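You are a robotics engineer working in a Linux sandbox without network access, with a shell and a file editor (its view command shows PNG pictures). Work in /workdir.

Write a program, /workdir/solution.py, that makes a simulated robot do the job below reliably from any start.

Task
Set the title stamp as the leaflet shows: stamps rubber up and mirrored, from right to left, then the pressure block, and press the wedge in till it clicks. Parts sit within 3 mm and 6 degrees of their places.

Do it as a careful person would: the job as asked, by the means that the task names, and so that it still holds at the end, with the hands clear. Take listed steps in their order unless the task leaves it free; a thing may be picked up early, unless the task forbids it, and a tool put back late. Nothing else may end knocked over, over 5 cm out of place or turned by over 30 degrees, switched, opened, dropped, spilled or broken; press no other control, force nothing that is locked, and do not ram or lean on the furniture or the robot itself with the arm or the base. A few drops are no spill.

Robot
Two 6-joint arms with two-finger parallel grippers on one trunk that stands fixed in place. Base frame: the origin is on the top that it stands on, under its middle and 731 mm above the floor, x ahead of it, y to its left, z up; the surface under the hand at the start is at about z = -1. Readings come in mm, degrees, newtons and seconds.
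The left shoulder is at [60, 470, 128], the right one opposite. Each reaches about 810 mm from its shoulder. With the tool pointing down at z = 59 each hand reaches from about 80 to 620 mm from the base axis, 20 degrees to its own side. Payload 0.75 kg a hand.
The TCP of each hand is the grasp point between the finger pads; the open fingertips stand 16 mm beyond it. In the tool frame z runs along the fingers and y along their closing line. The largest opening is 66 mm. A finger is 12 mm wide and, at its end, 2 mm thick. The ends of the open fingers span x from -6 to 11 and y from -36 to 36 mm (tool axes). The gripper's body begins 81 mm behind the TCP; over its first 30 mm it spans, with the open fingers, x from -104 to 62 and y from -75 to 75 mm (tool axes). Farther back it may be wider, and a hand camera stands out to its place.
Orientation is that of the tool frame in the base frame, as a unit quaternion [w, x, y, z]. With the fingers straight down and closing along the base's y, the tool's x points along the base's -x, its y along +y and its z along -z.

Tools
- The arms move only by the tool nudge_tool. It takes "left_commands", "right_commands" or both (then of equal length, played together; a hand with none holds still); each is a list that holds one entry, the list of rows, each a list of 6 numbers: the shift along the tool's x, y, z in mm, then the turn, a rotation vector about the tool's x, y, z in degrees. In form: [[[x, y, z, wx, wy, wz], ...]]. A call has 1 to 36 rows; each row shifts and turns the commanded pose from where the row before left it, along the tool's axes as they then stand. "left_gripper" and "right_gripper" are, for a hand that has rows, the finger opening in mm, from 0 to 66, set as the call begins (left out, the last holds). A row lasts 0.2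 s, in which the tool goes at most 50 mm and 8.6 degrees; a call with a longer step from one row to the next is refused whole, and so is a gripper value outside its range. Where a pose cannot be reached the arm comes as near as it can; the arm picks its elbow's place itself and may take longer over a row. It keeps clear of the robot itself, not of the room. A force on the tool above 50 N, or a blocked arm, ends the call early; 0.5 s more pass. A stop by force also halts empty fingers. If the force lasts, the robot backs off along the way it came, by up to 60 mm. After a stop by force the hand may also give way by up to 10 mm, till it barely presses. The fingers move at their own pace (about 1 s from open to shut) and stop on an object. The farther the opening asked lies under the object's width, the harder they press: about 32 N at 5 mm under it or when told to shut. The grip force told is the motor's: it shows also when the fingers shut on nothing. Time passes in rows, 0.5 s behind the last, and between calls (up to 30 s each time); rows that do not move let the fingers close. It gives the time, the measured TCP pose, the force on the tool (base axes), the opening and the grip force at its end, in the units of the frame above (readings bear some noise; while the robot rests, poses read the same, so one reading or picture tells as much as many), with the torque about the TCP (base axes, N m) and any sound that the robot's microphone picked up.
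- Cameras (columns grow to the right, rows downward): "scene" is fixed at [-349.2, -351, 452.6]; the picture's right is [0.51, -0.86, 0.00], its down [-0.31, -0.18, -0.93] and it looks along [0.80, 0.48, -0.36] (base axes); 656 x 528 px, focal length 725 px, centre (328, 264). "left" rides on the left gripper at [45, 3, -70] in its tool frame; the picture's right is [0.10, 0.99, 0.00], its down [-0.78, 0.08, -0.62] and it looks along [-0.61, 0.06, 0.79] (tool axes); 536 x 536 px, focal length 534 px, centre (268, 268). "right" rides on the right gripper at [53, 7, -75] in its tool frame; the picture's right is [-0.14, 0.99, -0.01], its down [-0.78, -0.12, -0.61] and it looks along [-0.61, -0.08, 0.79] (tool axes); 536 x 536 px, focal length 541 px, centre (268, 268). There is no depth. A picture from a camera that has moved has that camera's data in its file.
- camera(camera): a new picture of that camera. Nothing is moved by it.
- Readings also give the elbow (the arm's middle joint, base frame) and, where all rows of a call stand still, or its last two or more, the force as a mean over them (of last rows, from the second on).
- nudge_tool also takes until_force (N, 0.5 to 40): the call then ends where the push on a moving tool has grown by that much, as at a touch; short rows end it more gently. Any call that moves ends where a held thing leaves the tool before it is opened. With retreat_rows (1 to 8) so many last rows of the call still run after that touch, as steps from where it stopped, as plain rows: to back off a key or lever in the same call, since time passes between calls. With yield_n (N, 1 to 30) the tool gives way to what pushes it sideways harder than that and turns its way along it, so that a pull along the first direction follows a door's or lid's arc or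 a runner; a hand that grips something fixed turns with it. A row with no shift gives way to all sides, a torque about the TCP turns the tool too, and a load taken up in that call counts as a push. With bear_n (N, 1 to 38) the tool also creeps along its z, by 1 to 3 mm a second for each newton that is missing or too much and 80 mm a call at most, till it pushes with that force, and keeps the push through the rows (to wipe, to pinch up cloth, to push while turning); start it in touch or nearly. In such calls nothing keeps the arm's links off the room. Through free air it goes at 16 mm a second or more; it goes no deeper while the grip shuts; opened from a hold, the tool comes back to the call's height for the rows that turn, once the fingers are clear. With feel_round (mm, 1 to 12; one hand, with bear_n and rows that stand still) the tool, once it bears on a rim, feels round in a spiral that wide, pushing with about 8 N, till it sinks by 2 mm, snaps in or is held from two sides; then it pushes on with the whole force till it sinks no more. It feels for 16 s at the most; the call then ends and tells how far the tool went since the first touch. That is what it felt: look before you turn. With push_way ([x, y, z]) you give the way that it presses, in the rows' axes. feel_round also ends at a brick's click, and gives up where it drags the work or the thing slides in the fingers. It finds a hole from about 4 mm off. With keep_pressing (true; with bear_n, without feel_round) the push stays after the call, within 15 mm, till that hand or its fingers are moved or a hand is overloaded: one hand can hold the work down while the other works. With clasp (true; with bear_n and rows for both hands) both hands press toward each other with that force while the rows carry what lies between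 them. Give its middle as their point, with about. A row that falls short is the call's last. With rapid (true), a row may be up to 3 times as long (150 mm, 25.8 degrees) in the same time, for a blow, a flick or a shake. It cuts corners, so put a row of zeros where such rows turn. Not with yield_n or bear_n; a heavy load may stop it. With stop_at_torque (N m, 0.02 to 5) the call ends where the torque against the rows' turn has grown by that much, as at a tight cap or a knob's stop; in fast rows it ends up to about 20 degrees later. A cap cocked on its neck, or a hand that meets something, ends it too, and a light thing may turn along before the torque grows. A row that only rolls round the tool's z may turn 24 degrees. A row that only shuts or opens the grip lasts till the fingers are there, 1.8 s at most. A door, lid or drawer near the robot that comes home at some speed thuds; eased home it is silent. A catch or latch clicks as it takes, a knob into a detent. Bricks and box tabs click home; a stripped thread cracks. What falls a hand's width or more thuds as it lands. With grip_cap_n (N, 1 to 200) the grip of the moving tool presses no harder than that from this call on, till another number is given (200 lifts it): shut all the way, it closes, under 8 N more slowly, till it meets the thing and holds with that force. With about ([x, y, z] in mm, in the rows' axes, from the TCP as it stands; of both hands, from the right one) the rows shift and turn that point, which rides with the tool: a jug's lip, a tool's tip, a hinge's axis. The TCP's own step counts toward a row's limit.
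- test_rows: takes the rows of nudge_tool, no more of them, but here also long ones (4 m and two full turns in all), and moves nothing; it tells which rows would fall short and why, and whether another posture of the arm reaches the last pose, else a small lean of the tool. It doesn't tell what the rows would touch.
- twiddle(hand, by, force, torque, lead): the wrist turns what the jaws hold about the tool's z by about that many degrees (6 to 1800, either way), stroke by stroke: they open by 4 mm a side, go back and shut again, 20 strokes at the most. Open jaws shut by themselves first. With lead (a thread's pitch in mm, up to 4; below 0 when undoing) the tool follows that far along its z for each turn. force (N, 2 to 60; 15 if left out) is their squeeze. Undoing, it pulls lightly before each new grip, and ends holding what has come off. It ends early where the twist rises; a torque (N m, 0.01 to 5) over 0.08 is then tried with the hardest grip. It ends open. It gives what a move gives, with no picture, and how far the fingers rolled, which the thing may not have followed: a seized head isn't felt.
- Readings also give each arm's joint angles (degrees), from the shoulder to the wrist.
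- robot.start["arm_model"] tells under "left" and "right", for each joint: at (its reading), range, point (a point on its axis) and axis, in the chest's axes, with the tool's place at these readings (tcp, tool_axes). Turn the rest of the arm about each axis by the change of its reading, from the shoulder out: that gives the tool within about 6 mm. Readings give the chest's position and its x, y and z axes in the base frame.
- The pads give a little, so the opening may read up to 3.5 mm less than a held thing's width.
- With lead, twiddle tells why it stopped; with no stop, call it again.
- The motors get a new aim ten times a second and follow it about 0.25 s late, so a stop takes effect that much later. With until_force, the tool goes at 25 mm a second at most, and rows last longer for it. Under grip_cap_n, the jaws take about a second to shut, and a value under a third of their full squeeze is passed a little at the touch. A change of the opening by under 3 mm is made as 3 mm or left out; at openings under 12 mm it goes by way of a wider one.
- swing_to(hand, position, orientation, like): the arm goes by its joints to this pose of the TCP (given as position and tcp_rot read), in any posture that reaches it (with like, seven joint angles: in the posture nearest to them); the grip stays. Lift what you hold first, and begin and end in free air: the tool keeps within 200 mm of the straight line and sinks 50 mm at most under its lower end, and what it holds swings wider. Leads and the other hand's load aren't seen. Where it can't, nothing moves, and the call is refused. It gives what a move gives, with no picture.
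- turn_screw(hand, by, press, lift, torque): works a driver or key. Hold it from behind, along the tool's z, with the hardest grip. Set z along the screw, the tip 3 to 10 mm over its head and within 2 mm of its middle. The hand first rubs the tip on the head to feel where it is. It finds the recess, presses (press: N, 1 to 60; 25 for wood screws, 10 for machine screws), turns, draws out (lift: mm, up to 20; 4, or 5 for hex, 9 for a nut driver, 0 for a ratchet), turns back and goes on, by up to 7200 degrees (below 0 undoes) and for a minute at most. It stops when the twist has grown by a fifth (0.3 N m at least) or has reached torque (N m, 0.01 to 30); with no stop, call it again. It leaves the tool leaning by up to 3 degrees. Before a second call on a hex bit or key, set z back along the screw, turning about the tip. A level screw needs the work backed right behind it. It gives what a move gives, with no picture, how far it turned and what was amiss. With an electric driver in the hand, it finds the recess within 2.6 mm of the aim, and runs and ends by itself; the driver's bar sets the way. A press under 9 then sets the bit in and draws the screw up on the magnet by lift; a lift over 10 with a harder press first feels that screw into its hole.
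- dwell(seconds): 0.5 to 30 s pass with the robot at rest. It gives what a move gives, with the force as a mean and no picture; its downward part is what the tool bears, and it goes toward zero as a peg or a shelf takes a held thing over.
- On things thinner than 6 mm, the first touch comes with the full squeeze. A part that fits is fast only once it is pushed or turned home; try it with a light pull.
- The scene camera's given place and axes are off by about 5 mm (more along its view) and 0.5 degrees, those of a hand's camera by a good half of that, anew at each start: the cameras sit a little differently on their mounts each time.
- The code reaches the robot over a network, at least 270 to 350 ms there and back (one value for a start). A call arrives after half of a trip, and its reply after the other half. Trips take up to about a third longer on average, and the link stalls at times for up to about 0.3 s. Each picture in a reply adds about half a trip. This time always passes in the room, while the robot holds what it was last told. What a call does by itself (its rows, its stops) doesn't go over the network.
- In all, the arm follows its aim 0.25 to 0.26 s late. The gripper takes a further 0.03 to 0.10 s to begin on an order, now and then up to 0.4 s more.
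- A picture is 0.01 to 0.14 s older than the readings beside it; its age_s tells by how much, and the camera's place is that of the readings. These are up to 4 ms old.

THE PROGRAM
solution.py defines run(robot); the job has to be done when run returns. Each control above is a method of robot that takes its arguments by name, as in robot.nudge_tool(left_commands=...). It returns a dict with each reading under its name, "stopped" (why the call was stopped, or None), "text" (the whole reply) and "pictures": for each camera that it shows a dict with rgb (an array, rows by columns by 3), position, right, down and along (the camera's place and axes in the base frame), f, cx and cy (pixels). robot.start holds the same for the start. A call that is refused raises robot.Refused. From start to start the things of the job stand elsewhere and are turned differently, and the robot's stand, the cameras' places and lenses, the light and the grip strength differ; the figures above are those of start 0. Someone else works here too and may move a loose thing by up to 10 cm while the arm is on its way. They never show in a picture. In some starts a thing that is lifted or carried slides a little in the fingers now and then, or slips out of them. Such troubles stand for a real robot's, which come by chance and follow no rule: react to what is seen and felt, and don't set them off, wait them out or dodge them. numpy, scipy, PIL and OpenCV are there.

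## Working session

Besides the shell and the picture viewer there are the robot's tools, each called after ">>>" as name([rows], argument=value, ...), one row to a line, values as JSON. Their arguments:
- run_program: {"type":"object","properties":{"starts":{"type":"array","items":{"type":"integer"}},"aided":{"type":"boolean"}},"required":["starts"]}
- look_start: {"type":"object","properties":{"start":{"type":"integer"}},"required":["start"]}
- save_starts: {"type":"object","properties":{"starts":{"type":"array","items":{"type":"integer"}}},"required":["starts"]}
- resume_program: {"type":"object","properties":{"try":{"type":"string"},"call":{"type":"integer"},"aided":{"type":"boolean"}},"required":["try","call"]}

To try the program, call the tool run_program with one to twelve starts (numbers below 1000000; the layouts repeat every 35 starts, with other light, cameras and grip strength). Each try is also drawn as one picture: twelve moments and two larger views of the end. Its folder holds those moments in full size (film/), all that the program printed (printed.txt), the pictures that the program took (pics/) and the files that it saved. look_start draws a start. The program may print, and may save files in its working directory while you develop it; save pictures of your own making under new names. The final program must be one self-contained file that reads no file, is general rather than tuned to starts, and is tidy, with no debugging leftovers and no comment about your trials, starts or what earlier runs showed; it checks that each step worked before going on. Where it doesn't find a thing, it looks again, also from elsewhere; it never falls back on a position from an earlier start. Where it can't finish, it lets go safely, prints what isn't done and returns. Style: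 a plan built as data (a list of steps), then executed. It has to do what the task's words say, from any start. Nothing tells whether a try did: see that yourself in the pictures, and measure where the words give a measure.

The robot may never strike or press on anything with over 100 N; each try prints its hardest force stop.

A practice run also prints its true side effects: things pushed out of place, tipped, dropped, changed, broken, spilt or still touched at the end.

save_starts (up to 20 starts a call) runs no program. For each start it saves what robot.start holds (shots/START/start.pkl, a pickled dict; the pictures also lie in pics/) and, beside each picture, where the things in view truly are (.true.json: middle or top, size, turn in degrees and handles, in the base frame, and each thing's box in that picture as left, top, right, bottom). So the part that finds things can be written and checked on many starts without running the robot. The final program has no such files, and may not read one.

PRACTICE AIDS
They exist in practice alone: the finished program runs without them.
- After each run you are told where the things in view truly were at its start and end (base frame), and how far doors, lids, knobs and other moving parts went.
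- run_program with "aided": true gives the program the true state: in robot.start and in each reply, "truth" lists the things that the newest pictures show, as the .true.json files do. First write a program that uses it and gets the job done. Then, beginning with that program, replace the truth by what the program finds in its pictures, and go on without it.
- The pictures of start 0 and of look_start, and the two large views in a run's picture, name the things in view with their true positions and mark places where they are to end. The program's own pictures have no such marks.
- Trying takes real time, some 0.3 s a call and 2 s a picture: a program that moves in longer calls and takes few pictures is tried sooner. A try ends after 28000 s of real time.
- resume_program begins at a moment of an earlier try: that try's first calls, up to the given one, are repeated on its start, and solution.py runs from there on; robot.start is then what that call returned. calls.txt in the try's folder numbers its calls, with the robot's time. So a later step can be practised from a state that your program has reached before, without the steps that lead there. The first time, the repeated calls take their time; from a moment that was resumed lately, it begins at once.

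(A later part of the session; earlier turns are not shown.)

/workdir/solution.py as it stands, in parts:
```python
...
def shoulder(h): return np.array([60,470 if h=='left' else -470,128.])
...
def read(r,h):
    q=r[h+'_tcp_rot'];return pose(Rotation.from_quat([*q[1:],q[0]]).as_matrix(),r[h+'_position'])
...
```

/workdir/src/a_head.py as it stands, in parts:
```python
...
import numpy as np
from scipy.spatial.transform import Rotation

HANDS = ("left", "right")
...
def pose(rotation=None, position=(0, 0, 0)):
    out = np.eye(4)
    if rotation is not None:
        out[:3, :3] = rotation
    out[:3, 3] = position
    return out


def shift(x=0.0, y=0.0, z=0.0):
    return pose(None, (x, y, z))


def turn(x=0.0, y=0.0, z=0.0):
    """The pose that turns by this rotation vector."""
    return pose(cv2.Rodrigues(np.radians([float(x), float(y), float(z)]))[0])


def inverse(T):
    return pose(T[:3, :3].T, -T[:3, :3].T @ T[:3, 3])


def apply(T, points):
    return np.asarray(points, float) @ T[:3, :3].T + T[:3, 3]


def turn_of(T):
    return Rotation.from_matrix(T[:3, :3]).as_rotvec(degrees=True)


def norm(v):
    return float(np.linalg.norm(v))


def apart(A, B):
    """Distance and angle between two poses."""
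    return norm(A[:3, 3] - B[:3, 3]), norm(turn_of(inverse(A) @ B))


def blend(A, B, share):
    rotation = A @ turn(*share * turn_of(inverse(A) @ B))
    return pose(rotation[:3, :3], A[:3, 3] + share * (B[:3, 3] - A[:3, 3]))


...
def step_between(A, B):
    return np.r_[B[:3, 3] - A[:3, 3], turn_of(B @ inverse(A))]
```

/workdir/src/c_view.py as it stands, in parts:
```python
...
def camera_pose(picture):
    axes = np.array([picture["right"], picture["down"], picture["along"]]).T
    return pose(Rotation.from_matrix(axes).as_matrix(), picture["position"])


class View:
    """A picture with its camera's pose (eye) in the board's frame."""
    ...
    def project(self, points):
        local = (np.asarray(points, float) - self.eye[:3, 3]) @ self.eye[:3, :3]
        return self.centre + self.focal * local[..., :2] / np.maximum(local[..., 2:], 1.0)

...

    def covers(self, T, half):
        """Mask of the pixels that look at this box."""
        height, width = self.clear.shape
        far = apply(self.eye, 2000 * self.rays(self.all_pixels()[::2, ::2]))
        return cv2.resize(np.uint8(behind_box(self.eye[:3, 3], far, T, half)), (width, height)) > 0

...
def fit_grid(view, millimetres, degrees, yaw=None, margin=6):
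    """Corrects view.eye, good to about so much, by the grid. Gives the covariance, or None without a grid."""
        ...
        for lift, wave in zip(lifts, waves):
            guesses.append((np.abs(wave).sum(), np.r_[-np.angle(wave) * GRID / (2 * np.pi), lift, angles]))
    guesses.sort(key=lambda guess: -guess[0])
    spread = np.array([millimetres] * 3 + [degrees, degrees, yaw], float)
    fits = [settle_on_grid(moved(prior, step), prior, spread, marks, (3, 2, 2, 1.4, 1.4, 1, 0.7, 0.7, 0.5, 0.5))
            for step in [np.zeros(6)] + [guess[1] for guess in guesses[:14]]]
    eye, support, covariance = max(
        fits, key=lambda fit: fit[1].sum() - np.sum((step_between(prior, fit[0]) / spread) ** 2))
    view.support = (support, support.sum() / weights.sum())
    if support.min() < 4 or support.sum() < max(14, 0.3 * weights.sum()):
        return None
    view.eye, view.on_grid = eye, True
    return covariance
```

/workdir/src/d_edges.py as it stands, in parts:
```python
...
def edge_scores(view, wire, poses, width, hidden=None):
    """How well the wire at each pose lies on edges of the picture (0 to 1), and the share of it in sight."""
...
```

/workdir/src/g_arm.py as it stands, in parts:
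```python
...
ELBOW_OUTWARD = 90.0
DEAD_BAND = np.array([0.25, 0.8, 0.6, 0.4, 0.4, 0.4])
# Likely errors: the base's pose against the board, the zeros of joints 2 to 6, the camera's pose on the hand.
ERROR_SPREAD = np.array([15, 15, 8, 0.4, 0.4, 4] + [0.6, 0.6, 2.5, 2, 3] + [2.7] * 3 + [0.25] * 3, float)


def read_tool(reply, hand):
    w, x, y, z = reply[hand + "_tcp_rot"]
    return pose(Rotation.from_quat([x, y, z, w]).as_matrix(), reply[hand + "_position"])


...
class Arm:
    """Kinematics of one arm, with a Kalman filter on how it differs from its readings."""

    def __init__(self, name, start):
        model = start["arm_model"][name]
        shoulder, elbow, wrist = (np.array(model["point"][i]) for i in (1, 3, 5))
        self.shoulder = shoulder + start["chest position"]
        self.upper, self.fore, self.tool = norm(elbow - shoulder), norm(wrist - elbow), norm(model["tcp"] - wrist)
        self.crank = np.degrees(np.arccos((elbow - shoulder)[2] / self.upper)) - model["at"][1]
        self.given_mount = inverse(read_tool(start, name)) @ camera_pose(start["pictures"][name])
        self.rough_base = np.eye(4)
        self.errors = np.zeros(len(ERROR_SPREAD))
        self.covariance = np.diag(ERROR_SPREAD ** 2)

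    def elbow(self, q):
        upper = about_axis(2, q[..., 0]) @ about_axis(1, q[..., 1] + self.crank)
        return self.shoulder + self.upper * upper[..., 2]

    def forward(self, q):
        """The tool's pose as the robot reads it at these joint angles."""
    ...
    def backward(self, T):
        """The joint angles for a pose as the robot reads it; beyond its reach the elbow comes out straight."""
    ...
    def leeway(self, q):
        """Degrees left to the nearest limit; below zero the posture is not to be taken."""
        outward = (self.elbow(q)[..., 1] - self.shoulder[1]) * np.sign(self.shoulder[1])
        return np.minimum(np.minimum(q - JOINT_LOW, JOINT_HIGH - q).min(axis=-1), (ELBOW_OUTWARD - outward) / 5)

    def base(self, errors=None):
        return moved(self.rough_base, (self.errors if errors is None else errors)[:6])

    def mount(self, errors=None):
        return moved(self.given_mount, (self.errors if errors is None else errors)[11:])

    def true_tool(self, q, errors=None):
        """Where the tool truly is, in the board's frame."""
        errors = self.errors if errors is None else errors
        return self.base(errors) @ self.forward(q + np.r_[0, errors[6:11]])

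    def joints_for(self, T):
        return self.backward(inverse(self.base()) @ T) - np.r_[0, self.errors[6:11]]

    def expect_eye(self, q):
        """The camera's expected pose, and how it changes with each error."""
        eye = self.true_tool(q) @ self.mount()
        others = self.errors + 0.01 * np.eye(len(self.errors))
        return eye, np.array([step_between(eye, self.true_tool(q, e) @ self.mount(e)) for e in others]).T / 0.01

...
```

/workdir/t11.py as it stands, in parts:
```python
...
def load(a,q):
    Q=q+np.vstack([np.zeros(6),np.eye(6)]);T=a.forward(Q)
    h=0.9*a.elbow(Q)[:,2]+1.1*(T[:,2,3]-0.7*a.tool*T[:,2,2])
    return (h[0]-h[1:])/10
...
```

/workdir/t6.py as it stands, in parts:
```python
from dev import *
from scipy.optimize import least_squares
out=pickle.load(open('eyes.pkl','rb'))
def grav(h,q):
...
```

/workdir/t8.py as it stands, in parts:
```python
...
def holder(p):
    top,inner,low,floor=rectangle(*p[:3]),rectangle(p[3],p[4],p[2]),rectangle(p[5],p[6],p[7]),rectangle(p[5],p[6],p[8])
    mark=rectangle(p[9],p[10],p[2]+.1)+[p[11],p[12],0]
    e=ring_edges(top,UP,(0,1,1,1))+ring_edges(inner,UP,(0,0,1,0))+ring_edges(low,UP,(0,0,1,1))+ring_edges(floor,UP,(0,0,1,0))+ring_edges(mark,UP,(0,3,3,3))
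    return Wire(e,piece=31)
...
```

```bash
cd /workdir; cat exp/kin0.py; ls exp runs; cat exp/e2.py | tail -60; ls shots/0 shots/0/pics; python3 -c "
import json;print(json.dumps(json.load(open('shots/0/pics/000_scene.true.json')))[:3500])"
```

```text
import pickle, time
UPPER,FORE,TOOL,CRANK=305.9,300.0,199.7,11.23
def shoulder(h): return np.array([60,470 if h=='left' else -470,128.])
def fk(h,q):
    return shift(*shoulder(h))@turn(z=q[0])@turn(y=q[1]+CRANK)@shift(z=UPPER)@turn(y=q[2]-CRANK)@shift(z=FORE)@turn(z=q[3])@turn(y=q[4])@turn(z=q[5])@shift(z=TOOL)
def ik(h,T):
    w=T[:3,3]-TOOL*T[:3,2]-shoulder(h);d=norm(w)
    if d>UPPER+FORE-1: return None
    q1=np.degrees(np.arctan2(w[1],w[0]))
    q2=np.degrees(np.arccos(w[2]/d)-np.arccos((UPPER**2+d*d-FORE**2)/(2*UPPER*d)))-CRANK
    q3=np.degrees(np.arccos((d*d-UPPER**2-FORE**2)/(2*UPPER*FORE)))+CRANK
    R=(turn(z=q1)@turn(y=q2+q3))[:3,:3].T@T[:3,:3]
    return np.array([q1,q2,q3,*np.degrees([np.arctan2(R[1,2],R[0,2]),np.arccos(R[2,2]),np.arctan2(R[2,1],-R[2,0])])])
def read(r,h):
    q=r[h+'_tcp_rot'];return pose(Rotation.from_quat([*q[1:],q[0]]).as_matrix(),r[h+'_position'])
DOWN=turn(y=180)
def ok(h,T):
    q=ik(h,T)
    return q is not None and q[2]>28 and 10<q[4]<122 and abs(q[5])<171 and abs(q[3])<150 and abs((shift(*shoulder(h))@turn(z=q[0])@turn(y=q[1]+CRANK)@shift(z=UPPER))[1,3])<560
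class X:
    def __init__(s,robot):
        s.robot=robot;s.cmd={h:read(robot.start,h) for h in HANDS};s.log=[dict(kind='start',r=robot.start)];s.last=robot.start
    def go(s,h,T,g=None,tag='',still=0,**kw):
        A=s.cmd[h];d,a=apart(A,T);n=int(max(1,np.ceil(d/30),np.ceil(a/8)))
        if not ok(h,T): return None
        qa,qb=ik(h,A),ik(h,T)
        while True:
            P=[fk(h,qa+(qb-qa)*i/n) for i in range(n+1)]
            if all(apart(a,b)[0]<35 and apart(a,b)[1]<8 for a,b in zip(P,P[1:])):break
            n+=1
        if n>34:
            s.go(h,P[n//2]);return s.go(h,T,g,tag,still,**kw)
        rows=[[float(v) for v in np.r_[D[:3,3],turn_of(D)]] for D in (inverse(a)@b for a,b in zip(P,P[1:]))]+[[0]*6]*still
        kw[h+'_commands']=[rows]
        if g is not None: kw[h+'_gripper']=g
        r=s.robot.nudge_tool(**kw);s.cmd[h]=T;s.last=r
        if r['stopped']: print('STOP',r['text'])
        s.log.append(dict(kind='go',h=h,cmd=T,r=r,tag=tag));return r
    def pic(s,h,tag=''):
        r=s.robot.camera(camera=h);s.log.append(dict(kind='pic',h=h,p=r['pictures'][h],truth=r.get('truth'),r=s.last,tag=tag))
    def save(s): pickle.dump(s.log,open('log.pkl','wb'))
exp:
e1.py
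e2.py
kin0.py

runs:
002_start1
004_start0
005_start1
005_start10
005_start15
005_start22
005_start3
005_start33
006_start11
006_start15
006_start2
006_start34
007_start12
007_start16
def run(robot):
    x=X(robot);rng=np.random.default_rng(1)
    def play(h,Q,tag,target,g=None):
        P=[x.cmd[h]]+[fk(h,q) for q in Q]
        rows=[[float(v) for v in np.r_[D[:3,3],turn_of(D)]] for D in (inverse(a)@b for a,b in zip(P,P[1:]))]
        r=robot.nudge_tool(**{h+'_commands':[rows]});x.cmd[h]=P[-1];x.last=r
        x.log.append(dict(kind='go',h=h,cmd=P[-1],r=r,tag=tag,target=target))
    x.go('right',shift(260,-400,230)@DOWN);x.go('left',shift(260,400,230)@DOWN)
    D=np.array([0.25,0.8,0.6,0.4,0.4,0.4])
    for h,C in(('right',shift(300,-10,110)@turn(z=90)@DOWN),('left',shift(280,170,110)@turn(z=-90)@DOWN)):
        x.go(h,C)
        for mode in('comp','dither','down'):
            for i in range(16):
                T=moved(C,np.r_[rng.normal(0,2.5,3),rng.normal(0,.6,3)])
                if mode=='down': x.go(h,shift(z=25)@T)
                t=ik(h,T);q=ik(h,read(x.last,h));c=ik(h,x.cmd[h])
                if mode=='dither':
                    s=np.sign(t-q);Q=[(c+t)/2]+[t+s*D*a for a in(1.1,-1.05,.95,-.85,.75,-.6,0)]
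                else:
                    s=np.clip((t-q)/.1,-1,1);Q=[q+(t-q)*a+s*D for a in(.25,.55,.8,.94,1,1)]
                play(h,Q,mode,t)
                if i%4==0: play(h,Q[-1:]*3,'hold',t)
        x.go(h,shift(260,400*(1 if h=='left' else -1),230)@DOWN)
    x.go('left',shift(250,150,170)@turn(z=-90)@DOWN@turn(y=-48))
    for yaw,g in((0,66),(90,30),(90,0),(180,0)):
        x.go('right',shift(250,-90,140)@turn(z=yaw)@DOWN,g,still=5);x.pic('left','side')
    x.save()
shots/0:
pics
start.pkl

shots/0/pics:
000_left.json
000_left.png
000_left.true.json
000_right.json
000_right.png
000_right.true.json
000_scene.json
000_scene.png
000_scene.true.json
{"time_s": 0.0, "things": [{"name": "letter stamp", "centre": [420.0, 356.0, 31.0], "size": [18.0, 18.0, 29.0], "yaw": 118.0, "tilt": 0, "foot_top_z": [17.0, 46.0], "box": [181, 275, 196, 297]}, {"name": "letter stamp", "centre": [175.0, -96.0, 31.0], "size": [18.0, 18.0, 29.0], "yaw": 151.0, "tilt": 0, "foot_top_z": [17.0, 46.0], "box": [369, 445, 396, 484]}, {"name": "letter stamp", "centre": [294.0, 241.0, 31.0], "size": [18.0, 18.0, 29.0], "yaw": 87.0, "tilt": 0, "foot_top_z": [17.0, 46.0], "box": [182, 322, 203, 349]}, {"name": "letter stamp", "centre": [297.0, -225.0, 31.0], "size": [18.0, 18.0, 29.0], "yaw": -123.0, "tilt": 0, "foot_top_z": [17.0, 46.0], "box": [540, 423, 569, 460]}, {"name": "letter stamp", "centre": [405.0, 402.0, 31.0], "size": [18.0, 18.0, 29.0], "yaw": 80.0, "tilt": 0, "foot_top_z": [17.0, 46.0], "box": [151, 272, 168, 295]}, {"name": "heart stamp", "centre": [178.0, -40.0, 31.0], "size": [18.0, 18.0, 29.0], "yaw": 139.0, "tilt": 0, "foot_top_z": [17.0, 46.0], "box": [322, 427, 345, 464]}, {"name": "letter stamp", "centre": [404.0, 293.0, 31.0], "size": [18.0, 18.0, 29.0], "yaw": -143.0, "tilt":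 0, "foot_top_z": [17.0, 46.0], "box": [208, 287, 222, 310]}, {"name": "letter stamp", "centre": [224.0, -201.0, 31.0], "size": [18.0, 18.0, 29.0], "yaw": 174.0, "tilt": 0, "foot_top_z": [17.0, 46.0], "box": [493, 452, 521, 493]}, {"name": "star stamp", "centre": [471.0, 193.0, 31.0], "size": [18.0, 18.0, 29.0], "yaw": 143.0, "tilt": 0, "foot_top_z": [17.0, 46.0], "box": [290, 285, 306, 309]}, {"name": "letter stamp", "centre": [344.0, -23.0, 31.0], "size": [18.0, 18.0, 29.0], "yaw": 170.0, "tilt": 0, "foot_top_z": [17.0, 46.0], "box": [382, 355, 403, 386]}, {"name": "letter stamp", "centre": [319.0, 379.0, 31.0], "size": [18.0, 18.0, 29.0], "yaw": -178.0, "tilt": 0, "foot_top_z": [17.0, 46.0], "box": [123, 294, 139, 318]}, {"name": "pressure block", "centre": [439.0, 159.0, 30.0], "size": [14.0, 18.0, 26.0], "yaw": -28.0, "tilt": 0, "foot_top_z": [17.0, 43.0], "box": [298, 299, 313, 322]}, {"name": "locking wedge", "centre": [383.0, 25.0, 22.0], "size": [10.0, 18.0, 32.0], "yaw": 51.0, "tilt": 90, "foot_top_z": [17.0, 27.0], "box": [360, 346, 383, 364]}, {"name": "spare peg", "centre": [327.0, -124.0, 31.0], "size": [18.0, 18.0, 29.0], "yaw": -113.0, "tilt": 0, "foot_top_z": [17.0, 46.0], "box": [456, 383, 481, 417]}, {"name": "stamp holder", "centre": [323.0, 120.0, 28.0], "size": [239.0, 35.0, 22.0], "yaw": -100.0, "tilt": 0, "foot_top_z": [17.0, 39.0], "box": [208, 313, 366, 396]}, {"name": "setting board", "centre": [353.0, 115.0, 12.0], "size": [780.0, 310.0, 27.0], "yaw": -100.0, "tilt": 0, "foot_top_z": [-1.0, 26.0], "box": [32, 253, 649, 528]}]}
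```

View /workdir/start0/pics/000_scene.png

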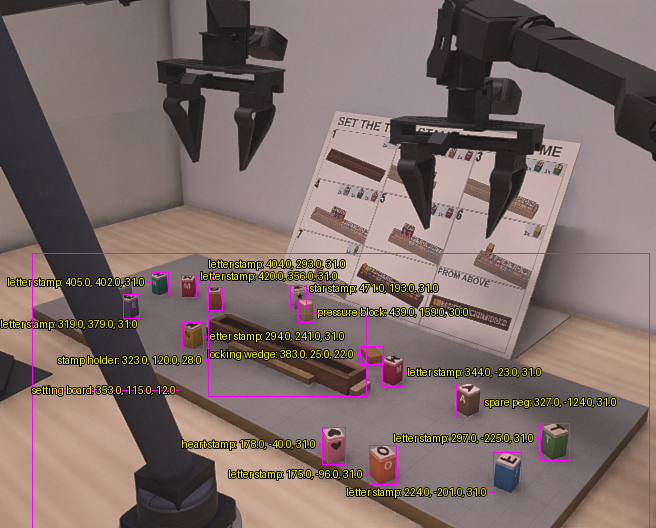

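View /workdir/start0/pics/000_right.png

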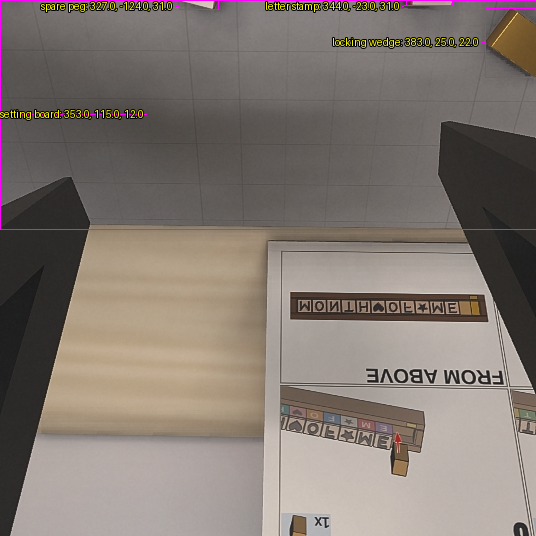

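```bash
cd /workdir; df -h . | tail -1; ls runs/007_start12 runs/007_start12/pics; python3 - <<'E'
import json,glob,pickle,collections,numpy as np
d=collections.defaultdict(list)
for s in range(40):
    seen=set()
    for f in glob.glob(f'shots/{s}/pics/*.true.json'):
        for t in json.load(open(f))['things']:
            if 'size' in t and max(t['size'])>40 and t['name'] not in seen:
                seen.add(t['name']);d[t['name']].append((s,t['centre'],t['size']))
for k,v in d.items(): print(k,len(v),v[:2] if len(v)>20 else v[:6])
L=pickle.load(open('runs/007_start12/log.pkl','rb'))
r=L[3]['r'];print({k:v for k,v in r.items() if k not in('truth','pictures')})
P=np.array([[pickle.load(open(f'shots/{s}/start.pkl','rb'))[h+'_position'] for h in('left','right')] for s in range(40)]);print(P.min(0),P.max(0))
for s in (0,35,1,36):
    print(s,sorted((t['name'][:3],*t['centre'][:2],t['yaw']) for t in json.load(open(f'shots/{s}/pics/000_scene.true.json'))['things'] if t['name'][:3] in('hea','sta','pre','loc')))
E
```

```text
/dev/vda        252G  2.4G   79G   3% /
runs/007_start12:
calls.txt
film
film.png
log.pkl
pics
printed.txt
solution.py

runs/007_start12/pics:
000_left.json
000_left.png
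000_right.json
000_right.png
000_scene.json
000_scene.png
198_left.json
198_left.png
200_left.json
200_left.png
202_left.json
202_left.png
204_left.json
204_left.png
stamp holder 40 [(0, [323.0, 120.0, 28.0], [239.0, 35.0, 22.0]), (1, [301.0, 55.0, 20.0], [239.0, 35.0, 22.0])]
setting board 32 [(0, [353.0, 115.0, 12.0], [780.0, 310.0, 27.0]), (3, [308.0, -7.0, 5.0], [780.0, 310.0, 27.0])]
title stamp leaflet 4 [(5, [514.0, 64.0, 124.0], [420.0, 193.0, 265.0]), (9, [575.0, 3.0, 124.0], [420.0, 193.0, 265.0]), (17, [539.0, 25.0, 125.0], [420.0, 193.0, 265.0]), (22, [523.0, 40.0, 125.0], [420.0, 193.0, 265.0])]
{'stopped': None, 'text': "time: 9.5\nleft_position: [259.3, 399.1, 228.5]\nleft_tcp_rot: [-0.003, 0.0, 1.0, -0.004]\nleft_contact_force: [3.1, -2.2, 2.7]\nleft_ft_torque: [0.09, 0.11, 0.02]\nleft_finger_gap: 66.0\nleft_finger_force: 0.0\nleft_joint angles: [19.0, -27.9, 0.0, 116.5, 0.6, 91.6, 19.1]\nleft_elbow: [-23.0, 499.0, 421.0]\nright_position: [299.4, -14.8, 111.6]\nright_tcp_rot: [-0.002, -0.705, 0.709, -0.001]\nright_contact_force: [-3.1, -6.5, -0.8]\nright_ft_torque: [-0.09, 0.04, -0.02]\nright_finger_gap: 66.0\nright_finger_force: 0.1\nright_joint angles: [62.3, 34.0, 0.0, 62.1, -0.1, 84.2, -27.4]\nright_elbow: [161.1, -277.9, 343.0]\nright joints allow a turn about the tool's z of: [200.0, -140.0]\nchest position: [0.2, -0.0, 128.0]\nchest axes: [[1.0, 0.0, 0.0], [0.0, 1.0, 0.0], [0.0, 0.0, 1.0]]", 'time': 9.5, 'left_position': [259.3, 399.1, 228.5], 'left_tcp_rot': [-0.003, 0.0, 1.0, -0.004], 'left_contact_force': [3.1, -2.2, 2.7], 'left_ft_torque': [0.09, 0.11, 0.02], 'left_finger_gap': 66.0, 'left_finger_force': 0.0, 'left_joint angles': [19.0, -27.9, 0.0, 116.5, 0.6, 91.6, 19.1], 'left_elbow': [-23.0, 499.0, 421.0], 'right_position': [299.4, -14.8, 111.6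], 'right_tcp_rot': [-0.002, -0.705, 0.709, -0.001], 'right_contact_force': [-3.1, -6.5, -0.8], 'right_ft_torque': [-0.09, 0.04, -0.02], 'right_finger_gap': 66.0, 'right_finger_force': 0.1, 'right_joint angles': [62.3, 34.0, 0.0, 62.1, -0.1, 84.2, -27.4], 'right_elbow': [161.1, -277.9, 343.0], "right joints allow a turn about the tool's z of": [200.0, -140.0], 'chest position': [0.2, -0.0, 128.0], 'chest axes': [[1.0, 0.0, 0.0], [0.0, 1.0, 0.0], [0.0, 0.0, 1.0]]}
[[ 275.9   11.6  221.1]
 [ 279.2 -414.9  221.7]] [[363.2 323.6 287.4]
 [388.9  -4.2 299.2]]
0 [('hea', 178.0, -40.0, 139.0), ('loc', 383.0, 25.0, 51.0), ('pre', 439.0, 159.0, -28.0), ('sta', 323.0, 120.0, -100.0), ('sta', 471.0, 193.0, 143.0)]
35 [('hea', 178.0, -40.0, 139.0), ('loc', 383.0, 25.0, 51.0), ('pre', 439.0, 159.0, -28.0), ('sta', 323.0, 120.0, -100.0), ('sta', 471.0, 193.0, 143.0)]
1 [('hea', 170.0, -91.0, -28.0), ('loc', 413.0, -14.0, 178.0), ('pre', 456.0, 24.0, 130.0), ('sta', 301.0, 55.0, -97.0), ('sta', 451.0, 70.0, 130.0)]
36 [('hea', 170.0, -91.0, -28.0), ('loc', 413.0, -14.0, 178.0), ('pre', 456.0, 24.0, 130.0), ('sta', 301.0, 55.0, -97.0), ('sta', 451.0, 70.0, 130.0)]
```

```bash
cd /workdir; python3 - <<'E'
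import re
s=open('src/a_head.py').read()
s=s.replace("from scipy.spatial.transform import Rotation","from scipy.optimize import least_squares\nfrom scipy.spatial.transform import Rotation")
open('src/a_head.py','w').write(s)
s=open('src/g_arm.py').read()
s=s.replace("DEAD_BAND = np.array([0.25, 0.8, 0.6, 0.4, 0.4, 0.4])\n","")
s=s.replace("ERROR_SPREAD = np.array([15, 15, 8, 0.4, 0.4, 4] + [0.6, 0.6, 2.5, 2, 3] + [2.7] * 3 + [0.25] * 3, float)\n",
"ERROR_SPREAD = np.array([30, 30, 12, 0.4, 0.4, 8] + [0.6, 0.6, 3, 3, 3] + [2.7] * 3 + [0.25] * 3, float)\nREADING_NOISE = np.diag([0.15] * 3 + [0.04] * 3) ** 2\n")
s=s.replace('"""Kinematics of one arm, with a Kalman filter on how it differs from its readings."""','"""Kinematics of one arm, and how it differs from its readings, learnt from where its camera was."""')
s=s.replace("        self.covariance = np.diag(ERROR_SPREAD ** 2)\n","        self.sightings = []\n")
s=s[:s.index("    def expect_eye")]+'''    def learn(self, q, eye, covariance):
        """Takes in that the camera was at this pose, and fits the errors to all such sightings."""
        self.sightings.append((q, eye, np.linalg.cholesky(np.linalg.inv(covariance + READING_NOISE)).T))
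        joints, eyes, weights = (np.array(column) for column in zip(*self.sightings))

        def misfit(scaled):
            expected = self.true_tool(joints, scaled * ERROR_SPREAD) @ self.mount(scaled * ERROR_SPREAD)
            turns = Rotation.from_matrix(eyes[:, :3, :3] @ expected[:, :3, :3].swapaxes(1, 2))
            miss = np.c_[eyes[:, :3, 3] - expected[:, :3, 3], turns.as_rotvec(degrees=True)]
            return np.r_[np.einsum("nij,nj->ni", weights, miss).ravel(), scaled]

        self.errors = ERROR_SPREAD * least_squares(misfit, self.errors / ERROR_SPREAD, loss="soft_l1", f_scale=2).x

    def loads(self, q):
        """A measure of the weight that each joint bears."""
        near = q + np.vstack([np.zeros(6), np.eye(6)])
        T = self.forward(near)
        height = 0.09 * self.elbow(near)[:, 2] + 0.11 * (T[:, 2, 3] - 0.7 * self.tool * T[:, 2, 2])
        return height[0] - height[1:]


class Lag:
    """Degrees by which each joint trails its command, from weight and friction; learnt by a Kalman filter."""

    def __init__(self, arm):
        self.arm = arm
        self.way = np.zeros(6)
        self.gains = np.array([[0, 0, 0.17, 0], [0.7, -0.88, 0.38, 0.37], [-0.1, 0, 0.45, 0],
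                               [0, -8, 0.2, 0], [0, -8, 0.2, 0], [0, 0, 0.2, 0]])
        self.covariance = np.array([np.diag([0.3, load, 0.15, 0.15]) ** 2 for load in (0, 0.4, 0.4, 3, 3, 0)])

    def terms(self, q):
        loads = self.arm.loads(q)
        return np.stack([np.ones(6), loads, self.way, self.way * np.abs(loads)], axis=-1)

    def command(self, before, after):
        self.way = np.clip(self.way + (after - before) / 0.03, -1, 1)
        return after + (self.gains * self.terms(after)).sum(axis=1)

    def learn(self, command, q):
        terms = self.terms(q)
        self.covariance[:, 0, 0] += 0.04 ** 2
        pull = np.einsum("jab,jb->ja", self.covariance, terms)
        gain = pull / ((pull * terms).sum(axis=1, keepdims=True) + 0.1 ** 2)
        self.gains += gain * np.clip(command - q - (self.gains * terms).sum(axis=1), -1, 1)[:, None]
        self.covariance -= gain[:, :, None] * pull[:, None, :]

'''
open('src/g_arm.py','w').write(s)
s=open('src/c_view.py').read()
s=s.replace("    view.support = (support, support.sum() / weights.sum())\n","")
open('src/c_view.py','w').write(s)
E
cat > src/h_room.py <<'E'
# ------------------------------------------------------------------ the gripper's shape and the room round it

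TIP = np.array([3.8, 0.0, 16.4])
WIDE = 66.0
# Sections of a finger in the tool's frame: z, least and greatest x, inner and outer y beyond half the opening.
FINGER = np.array([[16.4, -1.5, 9, 0, 2], [0, -7.3, 14.8, 1.6, 10], [-20, -14.5, 21, 3.5, 16], [-50, -27, 32, 6.5, 26]])
# The rail, the camera and the motor's housing: middle and half size.
GRIPPER_BODY = [((0, 0, -98), (35, 75, 17)), ((50, 0, -73), (12, 14, 11)), ((-90, 0, -122), (25, 22, 23))]
LEAFLET = shift(0, 203, TABLE_LEVEL) @ turn(x=64)
SURFACES = [(shift(z=TABLE_LEVEL - 200), np.array([2000, 2000, 200])),
            (shift(*BOARD_MIDDLE, -50), np.r_[BOARD_HALF, 50])]
HOLDER = [(np.eye(4), FENCE_HALF), (np.eye(4), np.r_[HOLDER_HALF, HOLDER_TOP])]
LEAFLET_BOX = LEAFLET @ shift(0, 148, -20), np.array([220, 160, 28])


def finger_points(gap, heights=FINGER[:, 0]):
    """Corner points of both fingers at these heights: [finger, point]."""
    sections = np.array([np.interp(-np.array(heights), -FINGER[:, 0], column) for column in FINGER.T]).T
    one = np.array([(x, gap / 2 + y, z) for z, low, high, inner, outer in sections
                    for x, y in ((low, inner), (high, inner), (0.75 * low + 1, outer), (0.75 * high + 1, outer),
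                                 (TIP[0], outer))])
    return np.array([one, one * [1, -1, 1]])


@lru_cache(None)
def gripper_points(gap):
    """Points on the gripper at this opening, and the room that each of them needs."""
    fingers = finger_points(gap, (16.4, 10, 2, -8, -20, -35, -50)).reshape(-1, 3)
    body = [middle + np.multiply(half, (x, y, z)) for middle, half in GRIPPER_BODY
            for x in (-1, 0, 1) for y in (-1, 0, 1) for z in (-1, 1) if z > 0 or x * y]
    return np.vstack([fingers, body]), np.r_[0.5 + (TIP[2] - fingers[:, 2]) / 15, np.full(len(body), 6.0)]


def distances(points, boxes):
    """From each point to the nearest of these boxes; below zero inside one."""
    flat = np.float32(points).reshape(-1, 3).T
    nearest = np.full(flat.shape[1], 1000, np.float32)
    for T, half in boxes:
        back = np.float32(inverse(T))
        beyond = np.abs(back[:3, :3] @ flat + back[:3, 3:]) - np.float32(half)[:, None]
        nearest = np.minimum(nearest, beyond.max(axis=0))
    return nearest.reshape(np.shape(points)[:-1])


def spread_over(poses, points):
    """The points, given in the frame of each of these poses: [pose, point]."""
    return points @ poses[..., :3, :3].swapaxes(-1, -2) + poses[..., None, :3, 3]


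class Room:
    """What is known to stand where."""

    def __init__(self):
        self.loose = []
        self.row = []

    def fixtures(self):
        return SURFACES + HOLDER + [LEAFLET_BOX]

    def obstacles(self, but=None):
        return self.fixtures() + [part.box for part in self.loose + self.row if part is not but]

E
cat > src/i_hand.py <<'E'
# ------------------------------------------------------------------ moving and looking with one hand

DOWN = turn(y=180)
ROW_PACE, ROW_LIMIT, MOST_ROWS = np.array([36.0, 8.0]), np.array([48.0, 8.4]), 36
CAMERA_SLANT = 38.0


class Trouble(Exception):
    """Something did not go as planned."""


def eased(count):
    """Shares of a way after each of so many rows, with a gentle start and a gentler end."""
    steps = np.arange(count) + 0.5
    speeds = np.minimum(np.minimum(steps / 2, (steps[::-1] / 4) ** 1.5), 1)
    return np.cumsum(speeds) / speeds.sum()


class Hand:
    """An arm with its gripper and camera. Its poses are true ones, in the board's frame."""

    def __init__(self, robot, name, room):
        self.robot, self.name, self.room = robot, name, room
        self.arm = Arm(name, robot.start)
        self.lag = Lag(self.arm)
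        self.note(robot.start)
        self.command, self.opening = self.q, WIDE
        self.load = None
        self.rest = self.arm.backward(shift(260, 0.85 * self.arm.shoulder[1], 230) @ DOWN)

    def note(self, reply):
        self.reply = reply
        self.q = self.arm.backward(read_tool(reply, self.name))
        self.gap = reply[self.name + "_finger_gap"]

    @property
    def tool(self):
        return self.arm.true_tool(self.q)

    def send(self, commands, opening=None, **options):
        """Runs the joint commands as rows. Gives why the robot stopped early, or None."""
        chain = [self.command]
        for command in commands:
            pieces = np.max(apart(self.arm.forward(chain[-1]), self.arm.forward(command)) / ROW_LIMIT)
            chain += list(np.linspace(chain[-1], command, int(pieces) + 2)[1:])
        poses = self.arm.forward(np.array(chain))
        rows = [np.r_[step[:3, 3], turn_of(step)].tolist() for step in np.linalg.inv(poses[:-1]) @ poses[1:]]
        if opening is not None:
            self.opening = options[self.name + "_gripper"] = float(opening)
        for first in range(0, len(rows), MOST_ROWS):
            self.note(self.robot.nudge_tool(**{self.name + "_commands": [rows[first:first + MOST_ROWS]]}, **options))
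            if self.reply["stopped"] or "out of reach" in self.reply["text"]:
                self.command, self.lag.way = self.q, np.zeros(6)
                return self.reply["stopped"] or "out of reach"
        self.command = chain[-1]
        return None

    def follow(self, path, pace=1.0, free=True, opening=None):
        """Takes the joints along this path, leading each by its lag."""
        poses = self.arm.forward(path)
        effort = np.cumsum([0] + [1e-6 + np.max(apart(*pair) / ROW_PACE) for pair in zip(poses, poses[1:])])
        marks = effort[-1] * eased(int(effort[-1] / pace) + 5)
        steps = np.array([np.interp(marks, effort, joint) for joint in path.T]).T
        stopped = self.send([self.lag.command(*pair) for pair in zip([path[0], *steps], steps)], opening)
        if stopped:
            raise Trouble(f"the {self.name} arm stopped: {stopped}")
        if free:
            self.lag.learn(self.command, self.q)

    def glide(self, T, pace=0.5, free=True, opening=None):
        """Moves the tool straight to this pose."""
        path = self.arm.joints_for(np.array([blend(self.tool, T, share) for share in np.linspace(0, 1, 8)]))
        if self.arm.leeway(path[-1]) < -4:
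            raise Trouble(f"a place is beyond the {self.name} arm's reach")
        self.follow(path, pace, free, opening)

    def settle(self, T, tolerance, tries=5):
        """Brings the fingertips within so many mm of this pose, along each of the tool's axes."""
        for _ in range(tries):
            if norm((apply(inverse(T) @ self.tool, TIP) - TIP) / tolerance) < 1 and apart(T, self.tool)[1] < 1.2:
                return
            self.glide(T)

    def set_fingers(self, opening):
        self.send([self.command] * 3, opening)

    def clearance(self, poses, gap, obstacles):
        """The room to spare round the gripper at each pose."""
        points, needs = gripper_points(round(gap))
        mast = self.arm.base() @ shift(z=300), np.array([65, 65, 300])
        return (distances(spread_over(poses, points), obstacles + [mast]) - needs).min(axis=-1)

    def travel(self, q, opening=None):
        """Swings the arm to these joint angles, in an arc just high enough to pass over everything."""
        shares = np.linspace(0, 1, 41)[:, None]
        onward = np.clip(1.25 * shares - 0.125, 0, 1)
        hump = np.minimum(1, 6 * np.minimum(shares, 1 - shares)) * [0, -1, 0, 0, 0, 0]
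        obstacles = self.room.obstacles()
        ways = [self.q + shares * (q - self.q)]
        ways += [self.q + onward * (q - self.q) + lift * hump for lift in (2, 4, 7, 11, 16, 22, 30)]
        for path in ways:
            poses = self.arm.true_tool(path)
            room = self.clearance(poses, max(self.gap, opening or 0), obstacles)
            if self.load:
                room = np.minimum(room, distances(spread_over(poses, self.load.corners), obstacles).min(axis=-1))
            wanted = np.minimum(12, np.minimum(room[0] - 1 + 40 * shares, room[-1] - 1 + 40 * (1 - shares)))
            if np.all(room >= wanted[:, 0]) and self.arm.leeway(path).min() > -4:
                return self.follow(path, 1.0, opening=opening)
        raise Trouble(f"the {self.name} arm finds no free way")

    def look(self):
        """Takes a picture, fixes its pose on the board's grid and learns from that."""
        view = self.snap()
        sure = len(self.arm.sightings) > 7
        covariance = fit_grid(view, *((1.5, 0.5) if sure else (4, 1.2)))
        if covariance is not None:
            self.arm.learn(self.q, view.eye, covariance)
        return view

    def snap(self):
        picture = self.robot.camera(camera=self.name)["pictures"][self.name]
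        self.q = self.arm.backward(camera_pose(picture) @ inverse(self.arm.given_mount))
        view = View(picture, self.tool @ self.arm.mount())
        for finger in finger_points(self.gap):
            view.hide(apply(self.tool, finger), 6 if len(self.arm.sightings) > 3 else 25)
        return view

    def view_from(self, point, distance, slant=0.0, headings=range(0, 360, 15)):
        """Joint angles that aim the camera at a point, about so far off and so slanted, and their cost."""
        options = list(itertools.product(headings, (0, 12, 25, 38, 50), (1, 0.8, 1.3, 1.7)))
        poses = np.array([turn(z=heading) @ DOWN @ turn(y=CAMERA_SLANT - lean) for heading, lean, _ in options])
        _, leans, ranges = np.array(options).T
        eyes = poses @ self.arm.mount()
        poses[:, :3, 3] = point - eyes[:, :3, 3] - (distance * ranges)[:, None] * eyes[:, :3, 2]
        joints = self.arm.joints_for(poses)
        costs = np.abs(leans - slant) / 12 + 5 * np.abs(np.log(ranges)) + np.abs(joints - self.q).max(axis=1) / 120
        costs[(self.arm.leeway(joints) < 2) | (self.clearance(poses, WIDE, self.room.obstacles()) < 12)] = np.inf
        return joints[np.argmin(costs)], costs.min()

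    def aim(self, point, distance, slant=0.0, headings=range(0, 360, 15)):
        q, cost = self.view_from(np.array(point, float), distance, slant, headings)
        if cost < np.inf:
            self.travel(q, WIDE)
        return cost < np.inf

    def sight_holder(self):
        """Fixes the camera's pose by the grid and tells the grid's cells apart by the holder."""
        view = self.snap()
        expected, first = view.eye, not self.arm.sightings
        covariance = fit_grid(view, 18, 8, 30, -150) if first else fit_grid(view, 12, 6, 8, -20)
        if covariance is None:
            return False
        cells = np.array([shift(GRID * i, GRID * j) for i in range(-10, 11) for j in range(-7, 8)])
        scores, shares = edge_scores(view, HOLDER_WIRE, cells, 1.5)
        best, second = np.argsort(-scores)[:2]
        if scores[best] < 0.35:
            return False
        view.eye = inverse(cells[best]) @ view.eye
        if first:
            yaw = turn(z=turn_of(view.eye @ inverse(expected))[2])
            self.arm.rough_base = shift(*(view.eye - yaw @ expected)[:2, 3]) @ yaw @ self.arm.rough_base
        trace("holder", self.name, cells[best][:2, 3], scores[[best, second]], shares[best])
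        if shares[best] < 0.7 or scores[best] < scores[second] + 0.03:
            return False
        covariance = fit_grid(view, 3, 0.9)
        if covariance is not None:
            self.arm.learn(self.q, view.eye, covariance)
        return covariance is not None

    def get_bearings(self):
        """Finds the holder, then looks at it from several sides to learn the arm's errors."""
        side = np.sign(self.arm.shoulder[1])
        for ahead, aside in ((280, 40), (280, 180), (280, -120), (380, 60), (200, 100)):
            self.arm.rough_base = inverse(shift(ahead, side * aside, 13) @ turn(z=-90))
            for headings in (range(0, 360, 15), range(60, 121, 15), range(240, 301, 15)):
                if not self.arm.sightings and self.aim((0, 0, 0), 340, 0, headings):
                    self.sight_holder()
            if self.arm.sightings:
                break
        for distance, slant in ((300, 25), (340, 12)):
            for heading in (90, 270, 0, 180):
                if len(self.arm.sightings) < 4 and self.aim((0, 0, 0), distance, slant, range(heading - 30, heading + 31, 15)):
                    self.sight_holder()
        if len(self.arm.sightings) < 3:
            raise Trouble(f"the {self.name} camera does not find the holder")

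E
cat > src/z_dev.py <<'E'
import pickle as _pickle, time as _time
np.set_printoptions(precision=2, suppress=True, linewidth=200)
_LOG = []
def trace(*a): print(' '.join(f'{x:.2f}' if isinstance(x, (float, np.floating)) else str(x) for x in a))
class _Rec:
    def __init__(s, robot): s._r = robot; s.start = robot.start; s.Refused = robot.Refused; s.n = 0; s.truth = None
    def __getattr__(s, name):
        def call(**kw):
            r = getattr(s._r, name)(**kw); s.n += 1
            if r.get('truth') is not None: s.truth = r['truth']
            odd = [l for l in r['text'].split('\n') if not l.startswith(('time', 'left_', 'right_', 'chest', 'left joints', 'right joints'))]
            if name != 'camera' and (odd or r['stopped']): print('CALL', s.n, r['stopped'], odd)
            _LOG.append(dict(kind=name, n=s.n, kw=kw, r={k: v for k, v in r.items() if k not in ('pictures', 'truth')}))
            return r
        return call
_snap = Hand.snap
def _snap2(self):
    v = _snap(self); v.n = self.robot.n
    _LOG.append(dict(kind='view', n=v.n, h=self.name, v=v.__dict__, q=self.q, gap=self.gap, tool=self.tool, mount=self.arm.mount(), truth=self.robot.truth, errors=self.arm.errors))
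    for e in [e for e in _LOG if 'v' in e][:-1]: _strip(e)
    return v
def _strip(e):
    v = e.pop('v'); e.update({k: v[k] for k in ('eye', 'on_grid', 'grey', 'focal', 'centre')})
Hand.snap = _snap2
_run = run
def run(robot):
    rec = _Rec(robot); t = _time.process_time()
    _LOG.clear(); _LOG.append(dict(kind='start', r={k: v for k, v in robot.start.items() if k != 'pictures'}))
    try: _run(rec)
    finally:
        for e in _LOG:
            if 'v' in e: _strip(e)
        _pickle.dump(_LOG, open('log.pkl', 'wb')); print('cpu', round(_time.process_time() - t), 'calls', rec.n)
E
cat > build.sh <<'E'
#!/bin/bash
# usage: build.sh [experiment file]  -> dev build;  build.sh final -> clean build
cd /workdir
if [ "$1" = final ]; then python3 final.py; else cat src/[a-y]_*.py $1 src/z_dev.py > solution.py; fi
python3 -c "import solution" && wc -l solution.py
E
chmod +x build.sh
cat > exp/e3.py <<'E'
def run(robot):
    room=Room();hands=[Hand(robot,h,room) for h in HANDS]
    for h in hands:
        h.arm.rough_base=inverse(shift(280,0,13)@turn(z=-90));h.follow(np.linspace(h.q,h.rest,9))
    for h in hands:
        h.get_bearings();trace(h.name,h.arm.errors)
        s=1 if h.name=='right' else -1
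        for u,v in((60,100),(190,100),(320,100),(320,-40),(190,-40),(60,-40)):
            if not h.aim((s*u,v,0),300): trace('no view',u,v);continue
            w=h.look();trace(u,v,w.on_grid,step_between(_LOG[-1]['tool']@_LOG[-1]['mount'],w.eye),w.eye[:3,2],w.eye[2,3])
        trace(h.name,h.arm.errors)
        h.travel(h.rest)
E
./build.sh exp/e3.py
```

```text
1088 solution.py
```

>>> run_program(starts=[4,14,15], aided=true)

```text
start 4: the program crashed; ended at 11 s after 4 calls; force stops 0; side effects: none; picture: runs/008_start4/film.png
truly, at the start (base frame, mm): letter stamp middle [298.0, 225.0, 31.0], turned 29.0 degrees; letter stamp middle [255.0, -288.0, 31.0], turned -92.0 degrees; letter stamp middle [176.0, 146.0, 31.0], turned 105.0 degrees; letter stamp middle [385.0, -368.0, 31.0], turned 22.0 degrees; letter stamp middle [338.0, 252.0, 31.0], turned 136.0 degrees; heart stamp middle [291.0, -204.0, 31.0], turned -126.0 degrees; letter stamp middle [339.0, 133.0, 31.0], turned 125.0 degrees; letter stamp middle [266.0, -336.0, 31.0], turned 1.0 degrees; star stamp middle [434.0, 23.0, 31.0], turned 134.0 degrees; letter stamp middle [347.0, -219.0, 31.0], turned -154.0 degrees; letter stamp middle [217.0, 242.0, 31.0], turned -13.0 degrees; pressure block middle [387.0, 5.0, 29.0], turned 23.0 degrees; locking wedge middle [442.0, -36.0, 21.0], turned -16.0 degrees; spare peg middle [354.0, -254.0, 31.0], turned -98.0 degrees; stamp holder middle [288.0, -19.0, 27.0], turned -85.0 degrees; setting board middle [318.0, -16.0, 12.0], turned -85.0 degrees
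truly, at the end (base frame, mm): letter stamp middle [298.0, 225.0, 31.0], turned 29.0 degrees; letter stamp middle [255.0, -288.0, 31.0], turned -92.0 degrees; letter stamp middle [176.0, 146.0, 31.0], turned 105.0 degrees; letter stamp middle [385.0, -368.0, 31.0], turned 22.0 degrees; letter stamp middle [338.0, 252.0, 31.0], turned 136.0 degrees; heart stamp middle [291.0, -204.0, 31.0], turned -126.0 degrees; letter stamp middle [339.0, 133.0, 31.0], turned 125.0 degrees; letter stamp middle [266.0, -336.0, 31.0], turned 1.0 degrees; star stamp middle [434.0, 23.0, 31.0], turned 134.0 degrees; letter stamp middle [347.0, -219.0, 31.0], turned -154.0 degrees; letter stamp middle [217.0, 242.0, 31.0], turned -13.0 degrees; pressure block middle [387.0, 5.0, 29.0], turned 23.0 degrees; locking wedge middle [442.0, -36.0, 21.0], turned -16.0 degrees; stamp holder middle [288.0, -19.0, 27.0], turned -85.0 degrees; spare peg middle [354.0, -254.0, 31.0], turned -98.0 degrees; setting board middle [318.0, -16.0, 12.0], turned -85.0 degrees
cpu 0 calls 4
Traceback (most recent call last):
  File "solution.py", line 1084, in run
    try: _run(rec)
         ~~~~^^^^^
  File "solution.py", line 1049, in run
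    h.get_bearings();trace(h.name,h.arm.errors)
    ~~~~~~~~~~~~~~^^
  File "solution.py", line 1034, in get_bearings
    self.sight_holder()
    ~~~~~~~~~~~~~~~~~^^
  File "solution.py", line 1005, in sight_holder
    view = self.snap()
  File "solution.py", line 1073, in _snap2
    v = _snap(self); v.n = self.robot.n
  File "solution.py", line 982, in snap
    view.hide(apply(self.tool, finger), 6 if len(self.arm.sightings) > 3 else 25)
    ^^^^^^^^^
AttributeError: 'View' object has no attribute 'hide'

start 14: the program crashed; ended at 11 s after 4 calls; force stops 0; side effects: none; picture: runs/008_start14/film.png
truly, at the start (base frame, mm): letter stamp middle [343.0, 274.0, 28.0], turned -161.0 degrees; letter stamp middle [253.0, -239.0, 28.0], turned 58.0 degrees; letter stamp middle [308.0, 209.0, 28.0], turned 64.0 degrees; letter stamp middle [398.0, -378.0, 4.0], turned 11.0 degrees; letter stamp middle [409.0, 318.0, 28.0], turned 175.0 degrees; heart stamp middle [258.0, -169.0, 28.0], turned 13.0 degrees; letter stamp middle [390.0, 109.0, 28.0], turned 56.0 degrees; letter stamp middle [242.0, -331.0, 28.0], turned 169.0 degrees; star stamp middle [463.0, 77.0, 28.0], turned -132.0 degrees; letter stamp middle [366.0, -139.0, 28.0], turned 84.0 degrees; letter stamp middle [256.0, 259.0, 28.0], turned 61.0 degrees; pressure block middle [450.0, -35.0, 26.0], turned -175.0 degrees; locking wedge middle [454.0, -127.0, 18.0], turned -164.0 degrees; spare peg middle [362.0, -211.0, 28.0], turned -100.0 degrees; stamp holder middle [304.0, 26.0, 24.0], turned -87.0 degrees; setting board middle [333.0, 28.0, 9.0], turned -87.0 degrees
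truly, at the end (base frame, mm): letter stamp middle [343.0, 274.0, 28.0], turned -161.0 degrees; letter stamp middle [253.0, -239.0, 28.0], turned 58.0 degrees; letter stamp middle [308.0, 209.0, 28.0], turned 64.0 degrees; letter stamp middle [398.0, -378.0, 4.0], turned 11.0 degrees; letter stamp middle [409.0, 318.0, 28.0], turned 175.0 degrees; heart stamp middle [258.0, -169.0, 28.0], turned 13.0 degrees; letter stamp middle [390.0, 109.0, 28.0], turned 56.0 degrees; letter stamp middle [242.0, -331.0, 28.0], turned 169.0 degrees; star stamp middle [463.0, 77.0, 28.0], turned -132.0 degrees; letter stamp middle [366.0, -139.0, 28.0], turned 84.0 degrees; letter stamp middle [256.0, 259.0, 28.0], turned 61.0 degrees; pressure block middle [450.0, -35.0, 26.0], turned -175.0 degrees; locking wedge middle [454.0, -127.0, 18.0], turned -164.0 degrees; stamp holder middle [304.0, 26.0, 24.0], turned -87.0 degrees; pink baby t-shirt middle [367.0, -517.0, 17.0], its own corners (two of the hem, then the upper outer ends) [[416.0, -541.0, -3.0], [358.0, -575.0, -3.0], [321.0, -549.0, -4.0], [442.0, -445.0, -4.0]], the middle of its top edge [339.0, -526.0, 25.0], 28% lying open; setting board middle [333.0, 28.0, 9.0], turned -87.0 degrees
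cpu 0 calls 4
Traceback (most recent call last):
  File "solution.py", line 1084, in run
    try: _run(rec)
         ~~~~^^^^^
  File "solution.py", line 1049, in run
    h.get_bearings();trace(h.name,h.arm.errors)
    ~~~~~~~~~~~~~~^^
  File "solution.py", line 1034, in get_bearings
    self.sight_holder()
    ~~~~~~~~~~~~~~~~~^^
  File "solution.py", line 1005, in sight_holder
    view = self.snap()
  File "solution.py", line 1073, in _snap2
    v = _snap(self); v.n = self.robot.n
  File "solution.py", line 982, in snap
    view.hide(apply(self.tool, finger), 6 if len(self.arm.sightings) > 3 else 25)
    ^^^^^^^^^
AttributeError: 'View' object has no attribute 'hide'

start 15: the program crashed; ended at 11 s after 4 calls; force stops 0; side effects: none; picture: runs/008_start15/film.png
truly, at the start (base frame, mm): letter stamp middle [323.0, 361.0, 30.0], turned 60.0 degrees; letter stamp middle [236.0, -246.0, 30.0], turned -44.0 degrees; letter stamp middle [235.0, 220.0, 30.0], turned -122.0 degrees; letter stamp middle [380.0, -260.0, 30.0], turned 151.0 degrees; letter stamp middle [330.0, 396.0, 30.0], turned -156.0 degrees; heart stamp middle [206.0, -95.0, 30.0], turned 118.0 degrees; letter stamp middle [325.0, 206.0, 30.0], turned -58.0 degrees; letter stamp middle [289.0, -260.0, 30.0], turned -47.0 degrees; star stamp middle [447.0, 104.0, 30.0], turned -146.0 degrees; letter stamp middle [346.0, -109.0, 30.0], turned 157.0 degrees; letter stamp middle [246.0, 256.0, 30.0], turned -76.0 degrees; pressure block middle [382.0, 57.0, 28.0], turned -69.0 degrees; locking wedge middle [390.0, -51.0, 31.0], turned -41.0 degrees; spare peg middle [247.0, 309.0, 30.0], turned -94.0 degrees; spare peg middle [352.0, -225.0, 30.0], turned -99.0 degrees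; stamp holder middle [291.0, 11.0, 26.0], turned -86.0 degrees
truly, at the end (base frame, mm): letter stamp middle [323.0, 361.0, 30.0], turned 60.0 degrees; letter stamp middle [236.0, -246.0, 30.0], turned -44.0 degrees; letter stamp middle [235.0, 220.0, 30.0], turned -122.0 degrees; letter stamp middle [380.0, -260.0, 30.0], turned 151.0 degrees; letter stamp middle [330.0, 396.0, 30.0], turned -156.0 degrees; heart stamp middle [206.0, -95.0, 30.0], turned 118.0 degrees; letter stamp middle [325.0, 206.0, 30.0], turned -58.0 degrees; letter stamp middle [289.0, -260.0, 30.0], turned -47.0 degrees; star stamp middle [447.0, 104.0, 30.0], turned -146.0 degrees; letter stamp middle [346.0, -109.0, 30.0], turned 157.0 degrees; letter stamp middle [246.0, 256.0, 30.0], turned -76.0 degrees; pressure block middle [382.0, 57.0, 28.0], turned -69.0 degrees; locking wedge middle [390.0, -51.0, 31.0], turned -41.0 degrees; stamp holder middle [291.0, 11.0, 26.0], turned -86.0 degrees; setting board middle [321.0, 13.0, 11.0], turned -86.0 degrees; pink baby t-shirt middle [358.0, -531.0, 19.0], its own corners (two of the hem, then the upper outer ends) [[407.0, -556.0, -1.0], [349.0, -590.0, -1.0], [312.0, -563.0, -2.0], [432.0, -460.0, -2.0]], the middle of its top edge [329.0, -541.0, 27.0], 28% lying open
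cpu 0 calls 4
Traceback (most recent call last):
  File "solution.py", line 1084, in run
    try: _run(rec)
         ~~~~^^^^^
  File "solution.py", line 1049, in run
    h.get_bearings();trace(h.name,h.arm.errors)
    ~~~~~~~~~~~~~~^^
  File "solution.py", line 1034, in get_bearings
    self.sight_holder()
    ~~~~~~~~~~~~~~~~~^^
  File "solution.py", line 1005, in sight_holder
    view = self.snap()
  File "solution.py", line 1073, in _snap2
    v = _snap(self); v.n = self.robot.n
  File "solution.py", line 982, in snap
    view.hide(apply(self.tool, finger), 6 if len(self.arm.sightings) > 3 else 25)
    ^^^^^^^^^
AttributeError: 'View' object has no attribute 'hide'
```

```bash
cd /workdir; python3 - <<'E'
s=open('src/c_view.py').read()
s=s.replace('''    def covers(self, T, half):''','''    def hide(self, points, margin):
        """Leaves out the pixels within the outline of these points and so many more round it."""
        outline = cv2.convexHull(np.int32(np.clip(self.project(points), -9000, 9000)))
        cv2.fillConvexPoly(self.clear, outline, 0)
        cv2.polylines(self.clear, [outline], True, 0, 2 * margin)

    def covers(self, T, half):''')
open('src/c_view.py','w').write(s)
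E
./build.sh exp/e3.py; rm -rf runs/008*
```

```text
1094 solution.py
```

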